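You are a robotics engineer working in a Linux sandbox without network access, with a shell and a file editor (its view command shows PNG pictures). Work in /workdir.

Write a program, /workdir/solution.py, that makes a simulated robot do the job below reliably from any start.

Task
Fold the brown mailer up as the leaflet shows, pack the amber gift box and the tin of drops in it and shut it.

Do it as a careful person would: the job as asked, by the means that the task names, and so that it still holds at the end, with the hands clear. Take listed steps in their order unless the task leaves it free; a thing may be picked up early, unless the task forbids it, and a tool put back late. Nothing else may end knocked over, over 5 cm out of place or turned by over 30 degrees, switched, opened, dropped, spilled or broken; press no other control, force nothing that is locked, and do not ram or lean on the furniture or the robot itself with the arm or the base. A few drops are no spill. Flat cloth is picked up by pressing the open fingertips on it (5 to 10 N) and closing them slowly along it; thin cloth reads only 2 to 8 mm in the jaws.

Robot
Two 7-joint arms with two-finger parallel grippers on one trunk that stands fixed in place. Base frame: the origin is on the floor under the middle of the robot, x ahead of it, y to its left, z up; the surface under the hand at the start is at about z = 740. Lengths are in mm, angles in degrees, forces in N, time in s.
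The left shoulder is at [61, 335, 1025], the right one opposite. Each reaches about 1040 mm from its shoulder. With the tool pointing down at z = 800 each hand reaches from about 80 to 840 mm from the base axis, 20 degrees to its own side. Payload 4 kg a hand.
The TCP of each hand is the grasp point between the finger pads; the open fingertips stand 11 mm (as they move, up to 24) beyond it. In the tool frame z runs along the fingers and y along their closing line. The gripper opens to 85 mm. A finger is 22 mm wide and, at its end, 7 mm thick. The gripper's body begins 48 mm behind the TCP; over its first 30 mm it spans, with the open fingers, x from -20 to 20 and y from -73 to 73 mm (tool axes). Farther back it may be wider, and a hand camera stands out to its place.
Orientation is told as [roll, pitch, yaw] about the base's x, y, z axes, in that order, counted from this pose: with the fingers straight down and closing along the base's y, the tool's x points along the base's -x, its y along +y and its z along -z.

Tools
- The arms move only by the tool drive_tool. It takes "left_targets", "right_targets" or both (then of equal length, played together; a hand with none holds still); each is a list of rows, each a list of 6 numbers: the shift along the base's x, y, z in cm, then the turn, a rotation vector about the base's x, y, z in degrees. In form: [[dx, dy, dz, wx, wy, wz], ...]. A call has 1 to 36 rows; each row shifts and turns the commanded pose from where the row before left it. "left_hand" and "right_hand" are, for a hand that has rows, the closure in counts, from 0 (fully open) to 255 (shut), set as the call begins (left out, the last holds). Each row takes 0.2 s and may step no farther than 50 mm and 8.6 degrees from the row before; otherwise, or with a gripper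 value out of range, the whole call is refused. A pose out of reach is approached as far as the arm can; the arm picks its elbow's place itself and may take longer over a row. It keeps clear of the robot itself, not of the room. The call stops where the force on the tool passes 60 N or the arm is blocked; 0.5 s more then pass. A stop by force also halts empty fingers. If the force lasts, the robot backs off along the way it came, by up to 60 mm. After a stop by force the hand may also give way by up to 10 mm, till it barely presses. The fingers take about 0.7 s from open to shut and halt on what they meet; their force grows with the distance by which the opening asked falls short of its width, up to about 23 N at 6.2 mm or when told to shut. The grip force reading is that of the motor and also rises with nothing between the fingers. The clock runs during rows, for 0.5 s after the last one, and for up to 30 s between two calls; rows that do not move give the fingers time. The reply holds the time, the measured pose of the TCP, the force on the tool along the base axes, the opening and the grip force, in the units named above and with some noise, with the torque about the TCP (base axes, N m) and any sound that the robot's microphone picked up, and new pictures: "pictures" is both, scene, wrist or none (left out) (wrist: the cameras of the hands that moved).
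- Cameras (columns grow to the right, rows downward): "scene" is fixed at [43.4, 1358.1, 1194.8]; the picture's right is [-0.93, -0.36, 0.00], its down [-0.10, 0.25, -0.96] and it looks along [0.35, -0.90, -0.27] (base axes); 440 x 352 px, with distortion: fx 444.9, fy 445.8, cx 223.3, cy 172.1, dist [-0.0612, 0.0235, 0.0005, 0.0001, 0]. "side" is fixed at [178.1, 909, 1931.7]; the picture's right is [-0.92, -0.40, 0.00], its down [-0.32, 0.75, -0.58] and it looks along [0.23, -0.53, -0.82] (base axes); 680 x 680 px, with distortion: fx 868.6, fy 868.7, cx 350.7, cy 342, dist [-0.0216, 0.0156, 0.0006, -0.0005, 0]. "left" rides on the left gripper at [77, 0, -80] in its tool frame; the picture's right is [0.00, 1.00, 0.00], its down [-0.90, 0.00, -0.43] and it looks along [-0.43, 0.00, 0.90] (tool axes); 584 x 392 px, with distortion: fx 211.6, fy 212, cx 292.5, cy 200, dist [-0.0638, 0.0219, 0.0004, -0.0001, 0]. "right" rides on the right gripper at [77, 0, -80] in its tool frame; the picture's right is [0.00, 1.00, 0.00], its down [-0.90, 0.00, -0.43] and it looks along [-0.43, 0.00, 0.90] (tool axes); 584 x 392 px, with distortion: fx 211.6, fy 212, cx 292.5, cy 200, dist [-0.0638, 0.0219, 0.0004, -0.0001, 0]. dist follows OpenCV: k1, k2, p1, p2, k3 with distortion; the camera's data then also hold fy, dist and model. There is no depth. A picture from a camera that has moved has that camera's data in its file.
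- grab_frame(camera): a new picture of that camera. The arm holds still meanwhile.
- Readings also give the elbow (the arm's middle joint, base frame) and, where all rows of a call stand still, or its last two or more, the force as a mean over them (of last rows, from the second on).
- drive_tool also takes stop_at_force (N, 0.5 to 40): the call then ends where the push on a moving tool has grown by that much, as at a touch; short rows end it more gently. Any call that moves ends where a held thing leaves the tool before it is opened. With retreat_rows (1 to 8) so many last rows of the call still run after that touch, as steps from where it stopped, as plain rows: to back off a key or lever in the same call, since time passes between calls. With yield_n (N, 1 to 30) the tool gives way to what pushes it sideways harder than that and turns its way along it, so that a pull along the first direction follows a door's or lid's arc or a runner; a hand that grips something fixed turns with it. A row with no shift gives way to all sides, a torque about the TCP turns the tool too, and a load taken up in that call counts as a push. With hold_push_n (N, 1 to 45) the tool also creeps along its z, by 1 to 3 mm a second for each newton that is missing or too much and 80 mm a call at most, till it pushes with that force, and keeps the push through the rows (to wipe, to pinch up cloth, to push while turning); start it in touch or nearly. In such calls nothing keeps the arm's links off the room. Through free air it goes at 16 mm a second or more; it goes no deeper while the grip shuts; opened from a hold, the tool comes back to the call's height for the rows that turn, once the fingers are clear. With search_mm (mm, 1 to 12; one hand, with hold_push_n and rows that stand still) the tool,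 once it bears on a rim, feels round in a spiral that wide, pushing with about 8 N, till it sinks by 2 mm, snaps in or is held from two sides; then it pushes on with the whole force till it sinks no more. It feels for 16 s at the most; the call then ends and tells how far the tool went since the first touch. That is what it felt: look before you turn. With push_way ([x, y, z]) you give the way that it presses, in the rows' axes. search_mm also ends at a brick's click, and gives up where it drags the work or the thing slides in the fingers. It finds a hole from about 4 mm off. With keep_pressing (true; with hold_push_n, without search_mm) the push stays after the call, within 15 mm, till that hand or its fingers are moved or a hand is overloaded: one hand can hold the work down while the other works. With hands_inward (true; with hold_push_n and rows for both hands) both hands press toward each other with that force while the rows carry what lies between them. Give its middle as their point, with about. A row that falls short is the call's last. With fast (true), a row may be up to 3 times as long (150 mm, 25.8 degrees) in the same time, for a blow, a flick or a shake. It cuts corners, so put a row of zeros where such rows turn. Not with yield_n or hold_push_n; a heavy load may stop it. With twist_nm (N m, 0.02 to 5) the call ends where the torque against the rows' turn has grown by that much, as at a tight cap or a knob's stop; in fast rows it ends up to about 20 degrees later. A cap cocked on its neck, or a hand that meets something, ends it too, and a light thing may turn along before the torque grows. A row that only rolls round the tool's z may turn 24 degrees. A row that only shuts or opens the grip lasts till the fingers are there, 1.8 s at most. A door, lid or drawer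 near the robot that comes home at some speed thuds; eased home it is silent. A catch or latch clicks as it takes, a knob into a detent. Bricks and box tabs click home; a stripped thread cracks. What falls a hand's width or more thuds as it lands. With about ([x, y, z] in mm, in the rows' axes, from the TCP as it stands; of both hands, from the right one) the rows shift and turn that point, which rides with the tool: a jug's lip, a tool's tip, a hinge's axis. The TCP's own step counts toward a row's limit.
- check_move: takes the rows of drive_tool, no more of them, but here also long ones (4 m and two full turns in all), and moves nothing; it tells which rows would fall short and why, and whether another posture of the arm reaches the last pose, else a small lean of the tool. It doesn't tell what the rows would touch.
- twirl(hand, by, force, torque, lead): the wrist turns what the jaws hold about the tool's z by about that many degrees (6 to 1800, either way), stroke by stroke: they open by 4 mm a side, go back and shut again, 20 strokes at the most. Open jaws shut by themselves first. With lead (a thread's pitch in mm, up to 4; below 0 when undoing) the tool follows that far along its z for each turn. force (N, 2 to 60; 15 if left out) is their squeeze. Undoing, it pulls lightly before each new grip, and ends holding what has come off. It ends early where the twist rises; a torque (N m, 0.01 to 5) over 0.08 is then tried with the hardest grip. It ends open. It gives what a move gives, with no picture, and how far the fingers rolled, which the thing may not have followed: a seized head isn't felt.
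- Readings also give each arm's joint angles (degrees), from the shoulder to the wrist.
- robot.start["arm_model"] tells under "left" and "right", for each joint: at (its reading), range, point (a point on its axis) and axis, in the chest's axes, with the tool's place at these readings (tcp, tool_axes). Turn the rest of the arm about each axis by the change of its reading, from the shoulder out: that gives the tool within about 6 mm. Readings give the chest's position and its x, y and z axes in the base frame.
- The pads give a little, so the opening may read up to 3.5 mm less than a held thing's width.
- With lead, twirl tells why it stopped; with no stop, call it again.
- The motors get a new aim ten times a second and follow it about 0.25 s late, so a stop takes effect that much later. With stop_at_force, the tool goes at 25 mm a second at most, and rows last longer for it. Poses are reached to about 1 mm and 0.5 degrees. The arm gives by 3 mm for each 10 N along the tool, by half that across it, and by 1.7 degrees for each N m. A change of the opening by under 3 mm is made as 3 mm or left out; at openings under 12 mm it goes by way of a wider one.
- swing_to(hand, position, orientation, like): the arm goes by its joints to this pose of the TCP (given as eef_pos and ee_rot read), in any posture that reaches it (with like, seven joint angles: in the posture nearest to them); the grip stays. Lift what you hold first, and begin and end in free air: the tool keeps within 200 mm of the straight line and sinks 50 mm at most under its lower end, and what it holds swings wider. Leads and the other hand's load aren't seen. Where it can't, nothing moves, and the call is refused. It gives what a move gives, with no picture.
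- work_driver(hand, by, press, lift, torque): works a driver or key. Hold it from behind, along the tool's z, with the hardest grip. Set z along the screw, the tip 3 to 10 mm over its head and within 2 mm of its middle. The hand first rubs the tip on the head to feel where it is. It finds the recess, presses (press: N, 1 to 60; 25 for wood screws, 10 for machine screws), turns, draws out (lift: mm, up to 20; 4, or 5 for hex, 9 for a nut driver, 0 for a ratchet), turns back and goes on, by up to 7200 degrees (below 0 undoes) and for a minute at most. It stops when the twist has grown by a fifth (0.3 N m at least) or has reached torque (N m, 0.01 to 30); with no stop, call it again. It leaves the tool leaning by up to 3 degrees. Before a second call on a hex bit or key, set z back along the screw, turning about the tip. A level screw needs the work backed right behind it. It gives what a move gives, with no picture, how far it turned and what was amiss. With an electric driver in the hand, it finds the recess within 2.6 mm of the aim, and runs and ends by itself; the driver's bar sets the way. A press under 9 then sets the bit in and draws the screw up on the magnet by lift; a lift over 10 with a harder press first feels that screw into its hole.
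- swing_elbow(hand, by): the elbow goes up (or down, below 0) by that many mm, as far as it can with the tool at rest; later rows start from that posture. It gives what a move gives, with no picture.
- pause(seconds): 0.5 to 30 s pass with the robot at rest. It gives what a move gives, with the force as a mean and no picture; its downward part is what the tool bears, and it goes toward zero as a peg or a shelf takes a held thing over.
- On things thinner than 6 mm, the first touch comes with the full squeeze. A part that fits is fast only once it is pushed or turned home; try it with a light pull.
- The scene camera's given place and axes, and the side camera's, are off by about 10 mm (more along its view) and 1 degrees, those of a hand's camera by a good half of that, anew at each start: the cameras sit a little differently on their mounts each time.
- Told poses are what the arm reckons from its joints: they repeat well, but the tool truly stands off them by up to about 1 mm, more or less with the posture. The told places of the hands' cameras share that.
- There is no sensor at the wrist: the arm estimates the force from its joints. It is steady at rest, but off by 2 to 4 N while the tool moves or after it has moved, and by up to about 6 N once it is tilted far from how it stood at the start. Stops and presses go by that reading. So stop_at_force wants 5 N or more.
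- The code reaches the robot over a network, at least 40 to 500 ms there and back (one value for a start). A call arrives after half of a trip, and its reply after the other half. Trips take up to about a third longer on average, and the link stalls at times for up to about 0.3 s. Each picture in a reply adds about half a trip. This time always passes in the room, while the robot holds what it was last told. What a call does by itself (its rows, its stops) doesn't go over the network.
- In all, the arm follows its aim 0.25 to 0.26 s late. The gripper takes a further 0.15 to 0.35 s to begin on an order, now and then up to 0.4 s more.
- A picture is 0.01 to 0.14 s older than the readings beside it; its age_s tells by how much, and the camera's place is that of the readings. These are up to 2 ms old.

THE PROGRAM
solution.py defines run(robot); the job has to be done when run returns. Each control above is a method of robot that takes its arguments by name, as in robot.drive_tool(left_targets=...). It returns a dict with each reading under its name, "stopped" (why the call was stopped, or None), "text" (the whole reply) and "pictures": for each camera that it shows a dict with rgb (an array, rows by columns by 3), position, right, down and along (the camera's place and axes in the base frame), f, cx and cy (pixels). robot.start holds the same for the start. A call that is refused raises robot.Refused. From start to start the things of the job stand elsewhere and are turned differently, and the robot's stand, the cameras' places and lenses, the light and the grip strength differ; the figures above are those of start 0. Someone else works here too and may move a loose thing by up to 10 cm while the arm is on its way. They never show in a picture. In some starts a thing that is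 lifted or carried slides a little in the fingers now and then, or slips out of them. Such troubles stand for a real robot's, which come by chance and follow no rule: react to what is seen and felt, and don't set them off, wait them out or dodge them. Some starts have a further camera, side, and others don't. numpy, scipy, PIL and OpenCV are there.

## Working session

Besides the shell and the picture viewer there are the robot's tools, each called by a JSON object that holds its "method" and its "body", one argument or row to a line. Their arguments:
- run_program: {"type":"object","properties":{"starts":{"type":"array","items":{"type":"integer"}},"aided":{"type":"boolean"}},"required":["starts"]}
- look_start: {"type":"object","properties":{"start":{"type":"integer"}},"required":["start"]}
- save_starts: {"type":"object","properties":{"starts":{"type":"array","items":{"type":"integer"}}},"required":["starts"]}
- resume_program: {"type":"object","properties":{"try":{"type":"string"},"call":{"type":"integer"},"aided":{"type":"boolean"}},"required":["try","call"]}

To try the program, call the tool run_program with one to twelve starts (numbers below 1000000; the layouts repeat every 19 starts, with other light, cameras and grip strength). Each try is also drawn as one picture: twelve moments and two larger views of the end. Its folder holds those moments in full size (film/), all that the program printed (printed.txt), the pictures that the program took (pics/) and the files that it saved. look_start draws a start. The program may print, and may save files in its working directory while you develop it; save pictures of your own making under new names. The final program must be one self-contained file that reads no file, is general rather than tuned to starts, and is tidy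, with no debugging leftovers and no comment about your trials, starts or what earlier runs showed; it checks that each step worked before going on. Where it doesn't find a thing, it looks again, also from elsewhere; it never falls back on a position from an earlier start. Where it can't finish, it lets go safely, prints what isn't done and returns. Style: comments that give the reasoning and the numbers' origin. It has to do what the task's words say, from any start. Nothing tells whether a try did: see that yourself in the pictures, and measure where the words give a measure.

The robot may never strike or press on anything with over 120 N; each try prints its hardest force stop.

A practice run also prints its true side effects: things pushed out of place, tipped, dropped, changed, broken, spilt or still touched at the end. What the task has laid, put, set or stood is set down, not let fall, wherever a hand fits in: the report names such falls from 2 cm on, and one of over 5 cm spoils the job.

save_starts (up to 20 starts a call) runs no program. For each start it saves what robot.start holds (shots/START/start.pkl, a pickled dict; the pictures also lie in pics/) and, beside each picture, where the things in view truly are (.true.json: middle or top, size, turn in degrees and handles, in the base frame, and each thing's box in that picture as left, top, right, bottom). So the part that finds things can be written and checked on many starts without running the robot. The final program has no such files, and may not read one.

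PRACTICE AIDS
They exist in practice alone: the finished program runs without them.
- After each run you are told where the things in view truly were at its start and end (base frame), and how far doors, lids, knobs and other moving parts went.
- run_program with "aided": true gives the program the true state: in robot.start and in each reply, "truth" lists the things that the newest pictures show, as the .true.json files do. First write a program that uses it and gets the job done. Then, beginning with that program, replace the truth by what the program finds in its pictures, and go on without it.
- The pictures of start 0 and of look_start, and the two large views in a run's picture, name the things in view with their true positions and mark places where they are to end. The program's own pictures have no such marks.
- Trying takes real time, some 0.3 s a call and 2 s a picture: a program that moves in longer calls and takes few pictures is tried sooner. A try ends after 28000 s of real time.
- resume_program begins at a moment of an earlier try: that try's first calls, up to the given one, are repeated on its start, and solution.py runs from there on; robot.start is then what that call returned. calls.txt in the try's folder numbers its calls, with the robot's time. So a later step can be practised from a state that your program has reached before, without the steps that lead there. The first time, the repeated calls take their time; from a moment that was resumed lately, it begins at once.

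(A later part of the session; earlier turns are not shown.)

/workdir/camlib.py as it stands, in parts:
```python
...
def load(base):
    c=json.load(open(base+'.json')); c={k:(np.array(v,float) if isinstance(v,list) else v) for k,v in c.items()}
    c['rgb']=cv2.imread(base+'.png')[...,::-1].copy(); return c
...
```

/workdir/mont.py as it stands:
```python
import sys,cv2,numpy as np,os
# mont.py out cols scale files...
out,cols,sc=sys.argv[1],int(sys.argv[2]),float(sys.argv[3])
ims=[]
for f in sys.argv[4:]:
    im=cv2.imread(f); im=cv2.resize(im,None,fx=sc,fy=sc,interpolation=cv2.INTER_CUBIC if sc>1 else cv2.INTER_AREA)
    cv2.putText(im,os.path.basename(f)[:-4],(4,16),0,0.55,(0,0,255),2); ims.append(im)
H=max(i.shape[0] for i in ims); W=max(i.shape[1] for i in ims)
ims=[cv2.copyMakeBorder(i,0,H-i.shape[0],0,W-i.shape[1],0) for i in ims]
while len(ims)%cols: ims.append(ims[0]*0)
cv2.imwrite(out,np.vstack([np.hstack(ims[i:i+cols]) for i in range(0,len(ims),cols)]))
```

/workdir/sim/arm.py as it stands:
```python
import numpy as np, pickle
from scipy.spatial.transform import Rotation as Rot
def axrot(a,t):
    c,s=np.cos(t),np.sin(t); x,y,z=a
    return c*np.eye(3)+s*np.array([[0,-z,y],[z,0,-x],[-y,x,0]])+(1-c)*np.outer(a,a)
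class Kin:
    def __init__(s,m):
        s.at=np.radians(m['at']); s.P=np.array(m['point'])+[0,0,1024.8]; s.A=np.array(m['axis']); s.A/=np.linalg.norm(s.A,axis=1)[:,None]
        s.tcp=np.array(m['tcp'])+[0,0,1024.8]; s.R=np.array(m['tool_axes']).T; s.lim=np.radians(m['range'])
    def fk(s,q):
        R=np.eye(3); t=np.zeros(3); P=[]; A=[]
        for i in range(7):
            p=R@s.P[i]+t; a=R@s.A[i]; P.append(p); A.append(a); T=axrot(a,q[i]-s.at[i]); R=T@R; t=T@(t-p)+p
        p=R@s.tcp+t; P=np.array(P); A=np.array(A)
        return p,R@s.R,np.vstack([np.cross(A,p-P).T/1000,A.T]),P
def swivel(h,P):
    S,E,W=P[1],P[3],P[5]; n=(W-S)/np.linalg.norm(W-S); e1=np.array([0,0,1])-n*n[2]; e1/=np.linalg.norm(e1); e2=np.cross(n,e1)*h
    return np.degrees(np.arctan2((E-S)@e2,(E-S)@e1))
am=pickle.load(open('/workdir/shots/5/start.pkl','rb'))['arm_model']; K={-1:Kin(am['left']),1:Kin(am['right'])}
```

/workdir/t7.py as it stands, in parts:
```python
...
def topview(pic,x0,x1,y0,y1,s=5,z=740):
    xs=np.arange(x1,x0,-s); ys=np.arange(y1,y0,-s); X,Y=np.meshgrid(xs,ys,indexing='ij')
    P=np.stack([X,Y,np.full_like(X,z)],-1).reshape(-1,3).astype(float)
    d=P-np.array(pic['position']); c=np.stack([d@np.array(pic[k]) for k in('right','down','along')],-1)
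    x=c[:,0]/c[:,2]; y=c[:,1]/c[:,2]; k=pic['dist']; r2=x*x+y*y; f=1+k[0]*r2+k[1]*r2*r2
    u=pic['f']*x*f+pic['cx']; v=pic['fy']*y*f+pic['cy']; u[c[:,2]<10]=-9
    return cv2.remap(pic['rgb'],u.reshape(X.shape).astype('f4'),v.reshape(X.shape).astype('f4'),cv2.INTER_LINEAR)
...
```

{"method": "run_program", "body": {
  "starts": [19,29,30,31,37],
  "aided": true
}}

```text
start 19: the program ran to its end; ended at 31 s after 6 calls; force stops 0; side effects: none; picture: runs/031_start19/film.png
truly, at the start (base frame, mm): brown mailer middle [480.0, 166.0, 741.0], turned -58.0 degrees; amber gift box middle [483.0, 561.0, 751.0], turned 50.0 degrees; brown mailer inside top [483.0, 168.0, 743.0], turned -58.0 degrees; tin of drops middle [533.0, -177.0, 750.0], turned 60.0 degrees; brown mailer right front ear middle [467.0, -1.0, 741.0], turned to -0.0 degrees (shut 90.0, open 0.0); brown mailer front wall middle [395.0, 113.0, 741.0], turned to 0.0 degrees (shut 90.0, open 0.0); brown mailer left back ear middle [493.0, 333.0, 741.0], turned to 0.0 degrees (shut 90.0, open 0.0); brown mailer right outer wall middle [555.0, 45.0, 741.0], turned to 0.0 degrees (shut 90.0, open 0.0); brown mailer left lid wing middle [585.0, 376.0, 741.0], turned to 0.0 degrees (shut 90.0, open 0.0); brown mailer right wall top middle [575.0, 13.0, 741.0], turned to 0.0 degrees (shut 90.0, open 0.0); brown mailer left inner wall middle [365.0, 350.0, 741.0], turned to 0.0 degrees (shut 90.0, open 0.0); brown mailer left wall top middle [385.0, 318.0, 741.0], turned to 0.0 degrees (shut 90.0, open 0.0); brown mailer left outer wall middle [405.0, 287.0, 741.0], turned to 0.0 degrees (shut 90.0, open 0.0); brown mailer right inner wall middle [595.0, -18.0, 741.0],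 turned to 0.0 degrees (shut 90.0, open 0.0); brown mailer left front ear middle [324.0, 228.0, 741.0], turned to -0.0 degrees (shut 90.0, open 0.0); brown mailer back wall middle [565.0, 219.0, 741.0], turned to -0.0 degrees (shut 90.0, open 0.0)
truly, at the end (base frame, mm): brown mailer middle [480.0, 166.0, 741.0], turned -58.0 degrees; amber gift box middle [483.0, 561.0, 751.0], turned 50.0 degrees; brown mailer inside top [483.0, 168.0, 743.0], turned -58.0 degrees; tin of drops middle [533.0, -177.0, 750.0], turned 60.0 degrees; brown mailer back wall middle [565.0, 219.0, 741.0], turned to -0.0 degrees (shut 90.0, open 0.0); brown mailer left outer wall middle [405.0, 287.0, 741.0], turned to 0.0 degrees (shut 90.0, open 0.0); brown mailer front wall middle [395.0, 113.0, 741.0], turned to 0.0 degrees (shut 90.0, open 0.0); brown mailer left back ear middle [493.0, 333.0, 741.0], turned to 0.0 degrees (shut 90.0, open 0.0); brown mailer left wall top middle [385.0, 318.0, 741.0], turned to 0.0 degrees (shut 90.0, open 0.0); brown mailer left front ear middle [324.0, 228.0, 741.0], turned to -0.0 degrees (shut 90.0, open 0.0); brown mailer right outer wall middle [555.0, 45.0, 741.0], turned to 0.0 degrees (shut 90.0, open 0.0); brown mailer right back ear middle [636.0, 104.0, 741.0], turned to 0.0 degrees (shut 90.0, open 0.0); brown mailer lid middle [649.0, 271.0, 741.0], turned to 0.0 degrees (shut 90.0, open 0.0); brown mailer left inner wall middle [365.0, 350.0, 741.0], turned to 0.0 degrees (shut 90.0, open 0.0); brown mailer right front ear middle [467.0, -1.0, 741.0], turned to -0.0 degrees (shut 90.0, open 0.0); brown mailer left lid wing middle [585.0, 376.0, 741.0], turned to 0.0 degrees (shut 90.0, open 0.0)
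truly, parts that move: brown mailer right front ear turns from 90 (shut) to 0 (open) degrees: -0 at the start, -0 to -0 on the way, -0 at the end; brown mailer front wall turns from 90 (shut) to 0 (open) degrees: 0 at the start, 0 to 0 on the way, 0 at the end; brown mailer left back ear turns from 90 (shut) to 0 (open) degrees: 0 at the start, 0 to 0 on the way, 0 at the end; brown mailer right outer wall turns from 90 (shut) to 0 (open) degrees: 0 at the start, 0 to 0 on the way, 0 at the end; brown mailer left lid wing turns from 90 (shut) to 0 (open) degrees: 0 at the start, 0 to 0 on the way, 0 at the end; brown mailer right wall top turns from 90 (shut) to 0 (open) degrees: 0 at the start, 0 to 0 on the way, 0 at the end; brown mailer left inner wall turns from 90 (shut) to 0 (open) degrees: 0 at the start, 0 to 0 on the way, 0 at the end; brown mailer left wall top turns from 90 (shut) to 0 (open) degrees: 0 at the start, 0 to 0 on the way, 0 at the end

start 29: the program ran to its end; ended at 13 s after 6 calls; force stops 0; side effects: none; picture: runs/031_start29/film.png
truly, at the start (base frame, mm): brown mailer middle [396.0, -14.0, 741.0], turned -111.0 degrees; amber gift box middle [451.0, 321.0, 751.0], turned -163.0 degrees; brown mailer inside top [400.0, -15.0, 743.0], turned -111.0 degrees; tin of drops middle [422.0, -324.0, 750.0], turned -42.0 degrees; brown mailer left inner wall middle [473.0, 189.0, 741.0], turned to 0.0 degrees (shut 90.0, open 0.0); brown mailer left wall top middle [460.0, 154.0, 741.0], turned to 0.0 degrees (shut 90.0, open 0.0); brown mailer left outer wall middle [447.0, 120.0, 741.0], turned to 0.0 degrees (shut 90.0, open 0.0); brown mailer left back ear middle [537.0, 77.0, 741.0], turned to 0.0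 degrees (shut 90.0, open 0.0); brown mailer left front ear middle [351.0, 148.0, 741.0], turned to -0.0 degrees (shut 90.0, open 0.0); brown mailer left lid wing middle [627.0, 29.0, 741.0], turned to 0.0 degrees (shut 90.0, open 0.0); brown mailer right back ear middle [440.0, -175.0, 741.0], turned to 0.0 degrees (shut 90.0, open 0.0); brown mailer right outer wall middle [345.0, -147.0, 741.0], turned to 0.0 degrees (shut 90.0, open 0.0); brown mailer back wall middle [490.0, -50.0, 741.0], turned to -0.0 degrees (shut 90.0, open 0.0); brown mailer right wall top middle [332.0, -182.0, 741.0], turned to 0.0 degrees (shut 90.0, open 0.0); brown mailer right inner wall middle [318.0, -216.0, 741.0], turned to 0.0 degrees (shut 90.0, open 0.0); brown mailer right lid wing middle [539.0, -200.0, 741.0], turned to 0.0 degrees (shut 90.0, open 0.0)
truly, at the end (base frame, mm): brown mailer middle [396.0, -14.0, 741.0], turned -111.0 degrees; amber gift box middle [451.0, 321.0, 751.0], turned -163.0 degrees; brown mailer inside top [400.0, -15.0, 743.0], turned -111.0 degrees; tin of drops middle [422.0, -324.0, 750.0], turned -42.0 degrees; brown mailer left inner wall middle [473.0, 189.0, 741.0], turned to 0.0 degrees (shut 90.0, open 0.0); brown mailer right back ear middle [440.0, -175.0, 741.0], turned to 0.0 degrees (shut 90.0, open 0.0); brown mailer left wall top middle [460.0, 154.0, 741.0], turned to 0.0 degrees (shut 90.0, open 0.0); brown mailer right lid wing middle [539.0, -200.0, 741.0], turned to 0.0 degrees (shut 90.0, open 0.0); brown mailer left outer wall middle [447.0, 120.0, 741.0], turned to 0.0 degrees (shut 90.0, open 0.0); brown mailer left back ear middle [537.0, 77.0, 741.0], turned to 0.0 degrees (shut 90.0, open 0.0); brown mailer left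 front ear middle [351.0, 148.0, 741.0], turned to -0.0 degrees (shut 90.0, open 0.0); brown mailer right outer wall middle [345.0, -147.0, 741.0], turned to 0.0 degrees (shut 90.0, open 0.0); brown mailer right wall top middle [332.0, -182.0, 741.0], turned to 0.0 degrees (shut 90.0, open 0.0); brown mailer back wall middle [490.0, -50.0, 741.0], turned to -0.0 degrees (shut 90.0, open 0.0); brown mailer lid middle [582.0, -85.0, 741.0], turned to 0.0 degrees (shut 90.0, open 0.0); brown mailer right inner wall middle [318.0, -216.0, 741.0], turned to 0.0 degrees (shut 90.0, open 0.0)
truly, parts that move: brown mailer left inner wall turns from 90 (shut) to 0 (open) degrees: 0 at the start, 0 to 0 on the way, 0 at the end; brown mailer left wall top turns from 90 (shut) to 0 (open) degrees: 0 at the start, 0 to 0 on the way, 0 at the end; brown mailer left outer wall turns from 90 (shut) to 0 (open) degrees: 0 at the start, 0 to 0 on the way, 0 at the end; brown mailer left back ear turns from 90 (shut) to 0 (open) degrees: 0 at the start, 0 to 0 on the way, 0 at the end; brown mailer left front ear turns from 90 (shut) to 0 (open) degrees: -0 at the start, -0 to -0 on the way, -0 at the end; brown mailer left lid wing turns from 90 (shut) to 0 (open) degrees: 0 at the start, 0 to 0 on the way, 0 at the end; brown mailer right back ear turns from 90 (shut) to 0 (open) degrees: 0 at the start, 0 to 0 on the way, 0 at the end; brown mailer right outer wall turns from 90 (shut) to 0 (open) degrees: 0 at the start, 0 to 0 on the way, 0 at the end

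start 30: the program ran to its end; ended at 14 s after 6 calls; force stops 0; side effects: none; picture: runs/031_start30/film.png
truly, at the start (base frame, mm): brown mailer middle [370.0, -44.0, 741.0], turned -127.0 degrees; amber gift box middle [376.0, 254.0, 751.0], turned -53.0 degrees; brown mailer inside top [373.0, -47.0, 743.0], turned -127.0 degrees; tin of drops middle [392.0, -449.0, 750.0], turned 148.0 degrees; brown mailer left inner wall middle [499.0, 130.0, 741.0], turned to 0.0 degrees (shut 90.0, open 0.0); brown mailer right lid wing middle [458.0, -262.0, 741.0], turned to 0.0 degrees (shut 90.0, open 0.0); brown mailer left wall top middle [477.0, 100.0, 741.0], turned to 0.0 degrees (shut 90.0, open 0.0); brown mailer left outer wall middle [455.0, 70.0, 741.0], turned to 0.0 degrees (shut 90.0, open 0.0); brown mailer tuck flap middle [607.0, -220.0, 741.0], turned to -0.0 degrees (shut 90.0, open 0.0); brown mailer lid middle [530.0, -163.0, 741.0], turned to 0.0 degrees (shut 90.0, open 0.0); brown mailer left front ear middle [370.0, 123.0, 741.0], turned to -0.0 degrees (shut 90.0, open 0.0); brown mailer left back ear middle [530.0, 5.0, 741.0], turned to 0.0 degrees (shut 90.0, open 0.0); brown mailer right back ear middle [369.0, -212.0, 741.0], turned to 0.0 degrees (shut 90.0, open 0.0); brown mailer back wall middle [451.0, -104.0, 741.0], turned to -0.0 degrees (shut 90.0, open 0.0); brown mailer left lid wing middle [604.0, -65.0, 741.0], turned to 0.0 degrees (shut 90.0, open 0.0); brown mailer right outer wall middle [285.0, -159.0, 741.0], turned to 0.0 degrees (shut 90.0, open 0.0)
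truly, at the end (base frame, mm): brown mailer middle [370.0, -44.0, 741.0], turned -127.0 degrees; amber gift box middle [376.0, 254.0, 751.0], turned -53.0 degrees; brown mailer inside top [373.0, -47.0, 743.0], turned -127.0 degrees; tin of drops middle [392.0, -449.0, 750.0], turned 148.0 degrees; brown mailer lid middle [530.0, -163.0, 741.0], turned to 0.0 degrees (shut 90.0, open 0.0); brown mailer right lid wing middle [458.0, -262.0, 741.0], turned to 0.0 degrees (shut 90.0, open 0.0); brown mailer left inner wall middle [499.0, 130.0, 741.0], turned to 0.0 degrees (shut 90.0, open 0.0); brown mailer back wall middle [451.0, -104.0, 741.0], turned to -0.0 degrees (shut 90.0, open 0.0); brown mailer left wall top middle [477.0, 100.0, 741.0], turned to 0.0 degrees (shut 90.0, open 0.0); brown mailer right back ear middle [369.0, -212.0, 741.0], turned to 0.0 degrees (shut 90.0, open 0.0); brown mailer tuck flap middle [607.0, -220.0, 741.0], turned to -0.0 degrees (shut 90.0, open 0.0); brown mailer left outer wall middle [455.0, 70.0, 741.0], turned to 0.0 degrees (shut 90.0, open 0.0); brown mailer left front ear middle [370.0, 123.0, 741.0], turned to -0.0 degrees (shut 90.0, open 0.0); brown mailer left lid wing middle [604.0, -65.0, 741.0], turned to 0.0 degrees (shut 90.0, open 0.0); brown mailer right outer wall middle [285.0, -159.0, 741.0], turned to 0.0 degrees (shut 90.0, open 0.0); brown mailer left back ear middle [530.0, 5.0, 741.0], turned to 0.0 degrees (shut 90.0, open 0.0)
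truly, parts that move: brown mailer left inner wall turns from 90 (shut) to 0 (open) degrees: 0 at the start, 0 to 0 on the way, 0 at the end; brown mailer right lid wing turns from 90 (shut) to 0 (open) degrees: 0 at the start, 0 to 0 on the way, 0 at the end; brown mailer left wall top turns from 90 (shut) to 0 (open) degrees: 0 at the start, 0 to 0 on the way, 0 at the end; brown mailer left outer wall turns from 90 (shut) to 0 (open) degrees: 0 at the start, 0 to 0 on the way, 0 at the end; brown mailer tuck flap turns from 90 (shut) to 0 (open) degrees: -0 at the start, -0 to -0 on the way, -0 at the end; brown mailer lid turns from 90 (shut) to 0 (open) degrees: 0 at the start, 0 to 0 on the way, 0 at the end; brown mailer left front ear turns from 90 (shut) to 0 (open) degrees: -0 at the start, -0 to -0 on the way, -0 at the end; brown mailer left back ear turns from 90 (shut) to 0 (open) degrees: 0 at the start, 0 to 0 on the way, 0 at the end

start 31: the program ran to its end; ended at 16 s after 6 calls; force stops 0; side effects: none; picture: runs/031_start31/film.png
truly, at the start (base frame, mm): brown mailer middle [522.0, -133.0, 741.0], turned -44.0 degrees; amber gift box middle [490.0, 239.0, 751.0], turned 80.0 degrees; brown mailer inside top [525.0, -130.0, 743.0], turned -44.0 degrees; tin of drops middle [347.0, -318.0, 750.0], turned 101.0 degrees; brown mailer left back ear middle [494.0, 32.0, 741.0], turned to 0.0 degrees (shut 90.0, open 0.0); brown mailer left wall top middle [393.0, -8.0, 741.0], turned to 0.0 degrees (shut 90.0, open 0.0); brown mailer left outer wall middle [420.0, -34.0, 741.0], turned to 0.0 degrees (shut 90.0, open 0.0); brown mailer left inner wall middle [366.0, 17.0, 741.0], turned to 0.0 degrees (shut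 90.0, open 0.0); brown mailer left lid wing middle [573.0, 96.0, 741.0], turned to 0.0 degrees (shut 90.0, open 0.0); brown mailer back wall middle [592.0, -61.0, 741.0], turned to -0.0 degrees (shut 90.0, open 0.0); brown mailer left front ear middle [356.0, -111.0, 741.0], turned to -0.0 degrees (shut 90.0, open 0.0); brown mailer right front ear middle [551.0, -298.0, 741.0], turned to -0.0 degrees (shut 90.0, open 0.0); brown mailer front wall middle [453.0, -205.0, 741.0], turned to 0.0 degrees (shut 90.0, open 0.0); brown mailer lid middle [661.0, 11.0, 741.0], turned to 0.0 degrees (shut 90.0, open 0.0); brown mailer right outer wall middle [625.0, -232.0, 741.0], turned to 0.0 degrees (shut 90.0, open 0.0); brown mailer tuck flap middle [727.0, 79.0, 741.0], turned to -0.0 degrees (shut 90.0, open 0.0)
truly, at the end (base frame, mm): brown mailer middle [522.0, -133.0, 741.0], turned -44.0 degrees; amber gift box middle [490.0, 239.0, 751.0], turned 80.0 degrees; brown mailer inside top [525.0, -130.0, 743.0], turned -44.0 degrees; tin of drops middle [347.0, -318.0, 750.0], turned 101.0 degrees; brown mailer front wall middle [453.0, -205.0, 741.0], turned to 0.0 degrees (shut 90.0, open 0.0); brown mailer right front ear middle [551.0, -298.0, 741.0], turned to -0.0 degrees (shut 90.0, open 0.0); brown mailer left lid wing middle [573.0, 96.0, 741.0], turned to 0.0 degrees (shut 90.0, open 0.0); brown mailer right outer wall middle [625.0, -232.0, 741.0], turned to 0.0 degrees (shut 90.0, open 0.0); brown mailer left front ear middle [356.0, -111.0, 741.0], turned to -0.0 degrees (shut 90.0, open 0.0); brown mailer left back ear middle [494.0, 32.0, 741.0], turned to 0.0 degrees (shut 90.0, open 0.0); brown mailer left outer wall middle [420.0, -34.0, 741.0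], turned to 0.0 degrees (shut 90.0, open 0.0); brown mailer back wall middle [592.0, -61.0, 741.0], turned to -0.0 degrees (shut 90.0, open 0.0); brown mailer right wall top middle [652.0, -258.0, 741.0], turned to 0.0 degrees (shut 90.0, open 0.0); brown mailer left wall top middle [393.0, -8.0, 741.0], turned to 0.0 degrees (shut 90.0, open 0.0); brown mailer right back ear middle [688.0, -155.0, 741.0], turned to 0.0 degrees (shut 90.0, open 0.0); brown mailer right inner wall middle [678.0, -283.0, 741.0], turned to 0.0 degrees (shut 90.0, open 0.0)
truly, parts that move: brown mailer left back ear turns from 90 (shut) to 0 (open) degrees: 0 at the start, 0 to 0 on the way, 0 at the end; brown mailer left wall top turns from 90 (shut) to 0 (open) degrees: 0 at the start, 0 to 0 on the way, 0 at the end; brown mailer left outer wall turns from 90 (shut) to 0 (open) degrees: 0 at the start, 0 to 0 on the way, 0 at the end; brown mailer left inner wall turns from 90 (shut) to 0 (open) degrees: 0 at the start, 0 to 0 on the way, 0 at the end; brown mailer left lid wing turns from 90 (shut) to 0 (open) degrees: 0 at the start, 0 to 0 on the way, 0 at the end; brown mailer back wall turns from 90 (shut) to 0 (open) degrees: -0 at the start, -0 to -0 on the way, -0 at the end; brown mailer left front ear turns from 90 (shut) to 0 (open) degrees: -0 at the start, -0 to -0 on the way, -0 at the end; brown mailer right front ear turns from 90 (shut) to 0 (open) degrees: -0 at the start, -0 to -0 on the way, -0 at the end

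start 37: the program ran to its end; ended at 18 s after 6 calls; force stops 0; side effects: none; picture: runs/031_start37/film.png
truly, at the start (base frame, mm): brown mailer middle [503.0, -126.0, 741.0], turned -24.0 degrees; amber gift box middle [396.0, 261.0, 751.0], turned 83.0 degrees; brown mailer inside top [505.0, -122.0, 743.0], turned -24.0 degrees; tin of drops middle [355.0, -354.0, 750.0], turned -133.0 degrees; brown mailer left lid wing middle [471.0, 107.0, 741.0], turned to 0.0 degrees (shut 90.0, open 0.0); brown mailer lid middle [583.0, 57.0, 741.0], turned to 0.0 degrees (shut 90.0, open 0.0); brown mailer tuck flap middle [621.0, 144.0, 741.0], turned to -0.0 degrees (shut 90.0, open 0.0); brown mailer left back ear middle [419.0, 19.0, 741.0], turned to 0.0 degrees (shut 90.0, open 0.0); brown mailer back wall middle [543.0, -34.0, 741.0], turned to -0.0 degrees (shut 90.0, open 0.0); brown mailer right lid wing middle [695.0, 9.0, 741.0], turned to 0.0 degrees (shut 90.0, open 0.0); brown mailer front wall middle [463.0, -218.0, 741.0], turned to 0.0 degrees (shut 90.0, open 0.0); brown mailer left outer wall middle [372.0, -69.0, 741.0], turned to 0.0 degrees (shut 90.0, open 0.0); brown mailer right back ear middle [666.0, -89.0, 741.0], turned to 0.0 degrees (shut 90.0, open 0.0); brown mailer left wall top middle [338.0, -54.0, 741.0], turned to 0.0 degrees (shut 90.0, open 0.0); brown mailer right front ear middle [587.0, -271.0, 741.0], turned to -0.0 degrees (shut 90.0, open 0.0); brown mailer left inner wall middle [304.0, -39.0, 741.0], turned to 0.0 degrees (shut 90.0, open 0.0)
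truly, at the end (base frame, mm): brown mailer middle [503.0, -126.0, 741.0], turned -24.0 degrees; amber gift box middle [396.0, 261.0, 751.0], turned 83.0 degrees; brown mailer inside top [505.0, -122.0, 743.0], turned -24.0 degrees; tin of drops middle [355.0, -354.0, 750.0], turned -133.0 degrees; brown mailer front wall middle [463.0, -218.0, 741.0], turned to 0.0 degrees (shut 90.0, open 0.0); brown mailer left lid wing middle [471.0, 107.0, 741.0], turned to 0.0 degrees (shut 90.0, open 0.0); brown mailer right front ear middle [587.0, -271.0, 741.0], turned to -0.0 degrees (shut 90.0, open 0.0); brown mailer left front ear middle [340.0, -163.0, 741.0], turned to -0.0 degrees (shut 90.0, open 0.0); brown mailer tuck flap middle [621.0, 144.0, 741.0], turned to -0.0 degrees (shut 90.0, open 0.0); brown mailer right outer wall middle [634.0, -183.0, 741.0], turned to 0.0 degrees (shut 90.0, open 0.0); brown mailer left outer wall middle [372.0, -69.0, 741.0], turned to 0.0 degrees (shut 90.0, open 0.0); brown mailer lid middle [583.0, 57.0, 741.0], turned to 0.0 degrees (shut 90.0, open 0.0); brown mailer back wall middle [543.0, -34.0, 741.0], turned to -0.0 degrees (shut 90.0, open 0.0); brown mailer right wall top middle [668.0, -198.0, 741.0], turned to 0.0 degrees (shut 90.0, open 0.0); brown mailer left back ear middle [419.0, 19.0, 741.0], turned to 0.0 degrees (shut 90.0, open 0.0); brown mailer left wall top middle [338.0, -54.0, 741.0], turned to 0.0 degrees (shut 90.0, open 0.0)
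truly, parts that move: brown mailer left lid wing turns from 90 (shut) to 0 (open) degrees: 0 at the start, 0 to 0 on the way, 0 at the end; brown mailer lid turns from 90 (shut) to 0 (open) degrees: 0 at the start, 0 to 0 on the way, 0 at the end; brown mailer tuck flap turns from 90 (shut) to 0 (open) degrees: -0 at the start, -0 to -0 on the way, -0 at the end; brown mailer left back ear turns from 90 (shut) to 0 (open) degrees: 0 at the start, 0 to 0 on the way, 0 at the end; brown mailer back wall turns from 90 (shut) to 0 (open) degrees: -0 at the start, -0 to -0 on the way, -0 at the end; brown mailer right lid wing turns from 90 (shut) to 0 (open) degrees: 0 at the start, 0 to 0 on the way, 0 at the end; brown mailer front wall turns from 90 (shut) to 0 (open) degrees: 0 at the start, 0 to 0 on the way, 0 at the end; brown mailer left outer wall turns from 90 (shut) to 0 (open) degrees: 0 at the start, 0 to 0 on the way, 0 at the end
```

```bash
cd /workdir; ./lg | cut -c1-150; python3 mont.py /tmp/m.png 4 0.75 $(ls runs/031_start19/pics/*left.png | tail -4) $(ls runs/031_start19/pics/*right.png | tail -4)  $(ls runs/031_start31/pics/*left.png | tail -4) $(ls runs/031_start31/pics/*right.png | tail -4)
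```

```text
== /workdir/runs/031_start19
home [19] 480,166,741 -58.0 t0  | L 1,3,1 R -0,-1,0  
30.7 [-358.1, -359.0, -290.1, -436.1]
== /workdir/runs/031_start29
home [3] 396,-14,741 -111.0 t0  | L 2,-1,-0 R -0,1,-0  
12.9 [-359.0, -359.8, -290.1, -436.1]
== /workdir/runs/031_start30
home [3] 370,-44,741 -127.0 t0  | L 1,-2,1 R 1,-0,-1  
13.6 [-358.1, -361.0, -288.9, -436.9]
== /workdir/runs/031_start31
home [6] 522,-133,741 -44.0 t0  | L 0,-0,1 R -1,-2,-0  
16.3 [-359.0, -360.0, -290.2, -436.1]
== /workdir/runs/031_start37
home [8] 503,-126,741 -24.0 t0  | L -1,0,-1 R -1,-1,0  
17.5 [-359.0, -361.0, -289.8, -437.0]
```

View /tmp/m.png

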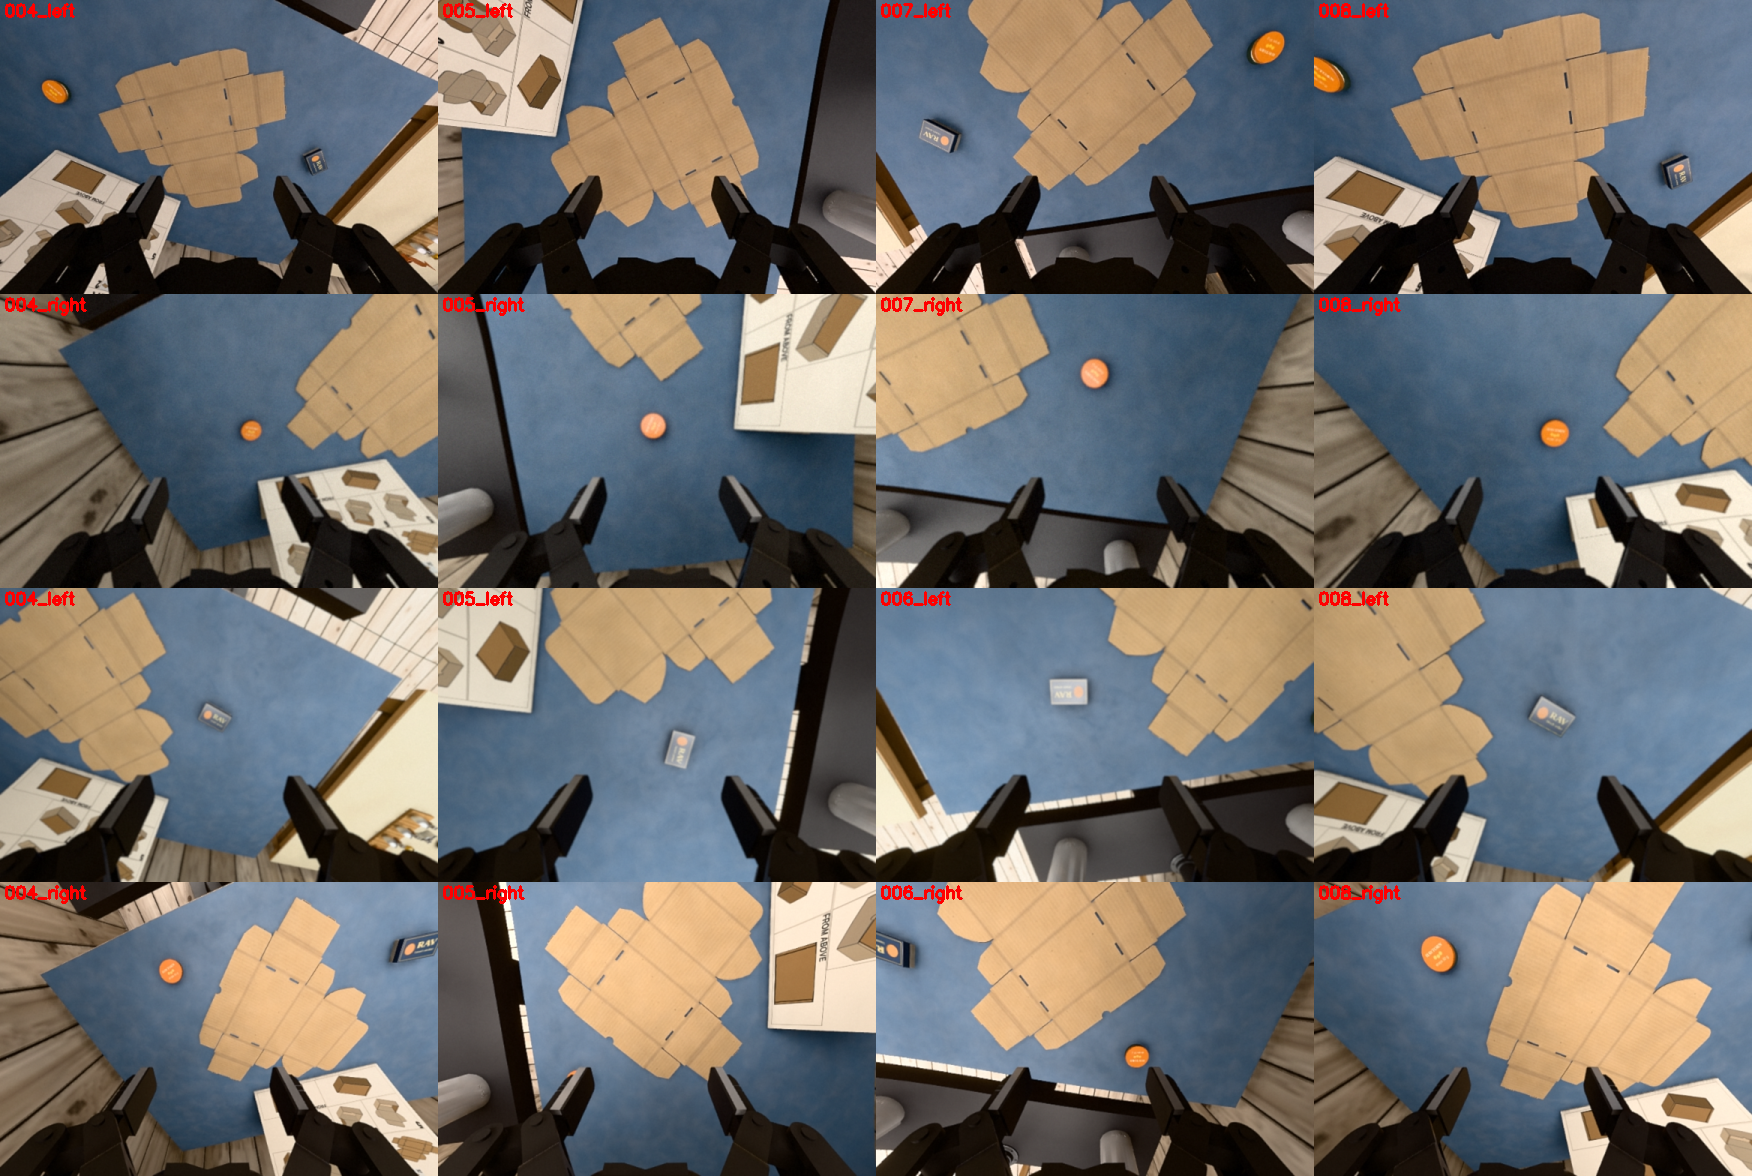

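```bash
cd /workdir; mkdir -p fin; cat > /tmp/v1.py <<'E'
import pickle,glob,sys,numpy as np,cv2
sys.path.insert(0,'/workdir'); from t7 import topview
rows=[]
for f in sorted(glob.glob('/workdir/runs/031*/survey.pkl')):
    S=pickle.load(open(f,'rb')); T={t['name']:t for s in S for t in s['truth']}; row=[]
    for n,cam in(('amber gift box','left'),('tin of drops','right')):
        c=T[n]['centre']
        for s in S:
            im=topview(s['pictures'][cam],c[0]-60,c[0]+60,c[1]-60,c[1]+60,.6,2*c[2]-740)
            row.append(cv2.warpAffine(im,cv2.getRotationMatrix2D((100,100),90-T[n]['yaw'],1),(200,200)))
    rows.append(np.hstack(row))
cv2.imwrite('/tmp/m.png',np.vstack(rows)[...,::-1]); print({k:v for k,v in S[0]['pictures']['left'].items() if k!='rgb'})
E
python3 /tmp/v1.py; grep -n -A22 '^PANELS\|^PAN\b\|^GEO\|poly' sim/rep.py | cut -c1-260 | head -24
```

```text
{'position': array([ 358. ,  203.6, 1160.6]), 'right': array([-0.3472,  0.9378, -0.0015]), 'down': array([0.8465, 0.3142, 0.4297]), 'along': array([ 0.4035,  0.1479, -0.9029]), 'f': 211.6, 'cx': 292.5, 'cy': 200.0, 'fy': 212.0, 'dist': array([-0.0638,  0.0219,  0.0004, -0.0001,  0.    ]), 'model': 'radial', 'age_s': 0.082}
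9:# name: parent, pivot, axis, polygon, hinge length
10:PAN={'base':(None,(0,0),None,rect(-108.5,108.5,-66.7,66.7),0),
11- 'front wall':('base',(0,-66.7),(-1,0),rect(-105.5,105.5,-135.3,-66.7),211),
12- 'back wall':('base',(0,66.7),(1,0),rect(-105.5,105.5,66.7,134),211),
13- 'lid':('back wall',(0,134),(1,0),rect(-97,97,134,264),194),
14- 'tuck flap':('lid',(0,264),(1,0),[(-92,264),(92,264),(92,306),(86,320),(72,326),(-72,326),(-86,320),(-92,306)],184)}
15-for n,s in(('left',-1),('right',1)):
16-    m=lambda P,t=1:[(s*u,t*v) for u,v in P]
17-    PAN[n+' front ear']=('front wall',(s*105.5,-101),(0,-s),m(EAR,-1),63)
18-    PAN[n+' back ear']=('back wall',(s*105.5,101),(0,-s),m(EAR),63)
19-    PAN[n+' outer wall']=('base',(s*108.5,0),(0,-s),m(rect(108.5,176.5,-67,67)),133)
20-    PAN[n+' wall top']=(n+' outer wall',(s*176.5,0),(0,-s),m(rect(176.5,183.1,-64,64)),128)
21-    PAN[n+' inner wall']=(n+' wall top',(s*183.1,0),(0,-s),m([(183.1,-63),(248,-60),(248,60),(183.1,63)]),126)
22-    PAN[n+' lid wing']=('lid',(s*97,197),(0,-s),m(WING),122)
23-SH={'front wall':'F','back wall':'B','lid':'lid','tuck flap':'tuck','left front ear':'LFe','right front ear':'RFe','left back ear':'LBe','right back ear':'RBe','left outer wall':'Lo','left wall top':'Lt','left inner wall':'Li','right outer wall':'Ro','right
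24-f3=lambda v:' '.join('%.6f'%(x/1000) for x in v)
25-def build(limit=178,mu_card=.4,mu_fin=.65,mu_tab=.42):
26-    meshes='';
27-    def body(n):
28-        nonlocal meshes
29:        par,pv,ax,poly,L=PAN[n]; o=np.array(PAN[par][1]) if par else np.zeros(2)
30:        vs=[(u-pv[0],v-pv[1],z) for u,v in poly for z in(-1.5,1.5)]
31-        meshes+='<mesh name="%s" vertex="%s"/>'%(n,' '.join(f3(v) for v in vs))
32-        s='<body name="%s" pos="%s">'%(n,f3([pv[0]-o[0],pv[1]-o[1],0]))
```

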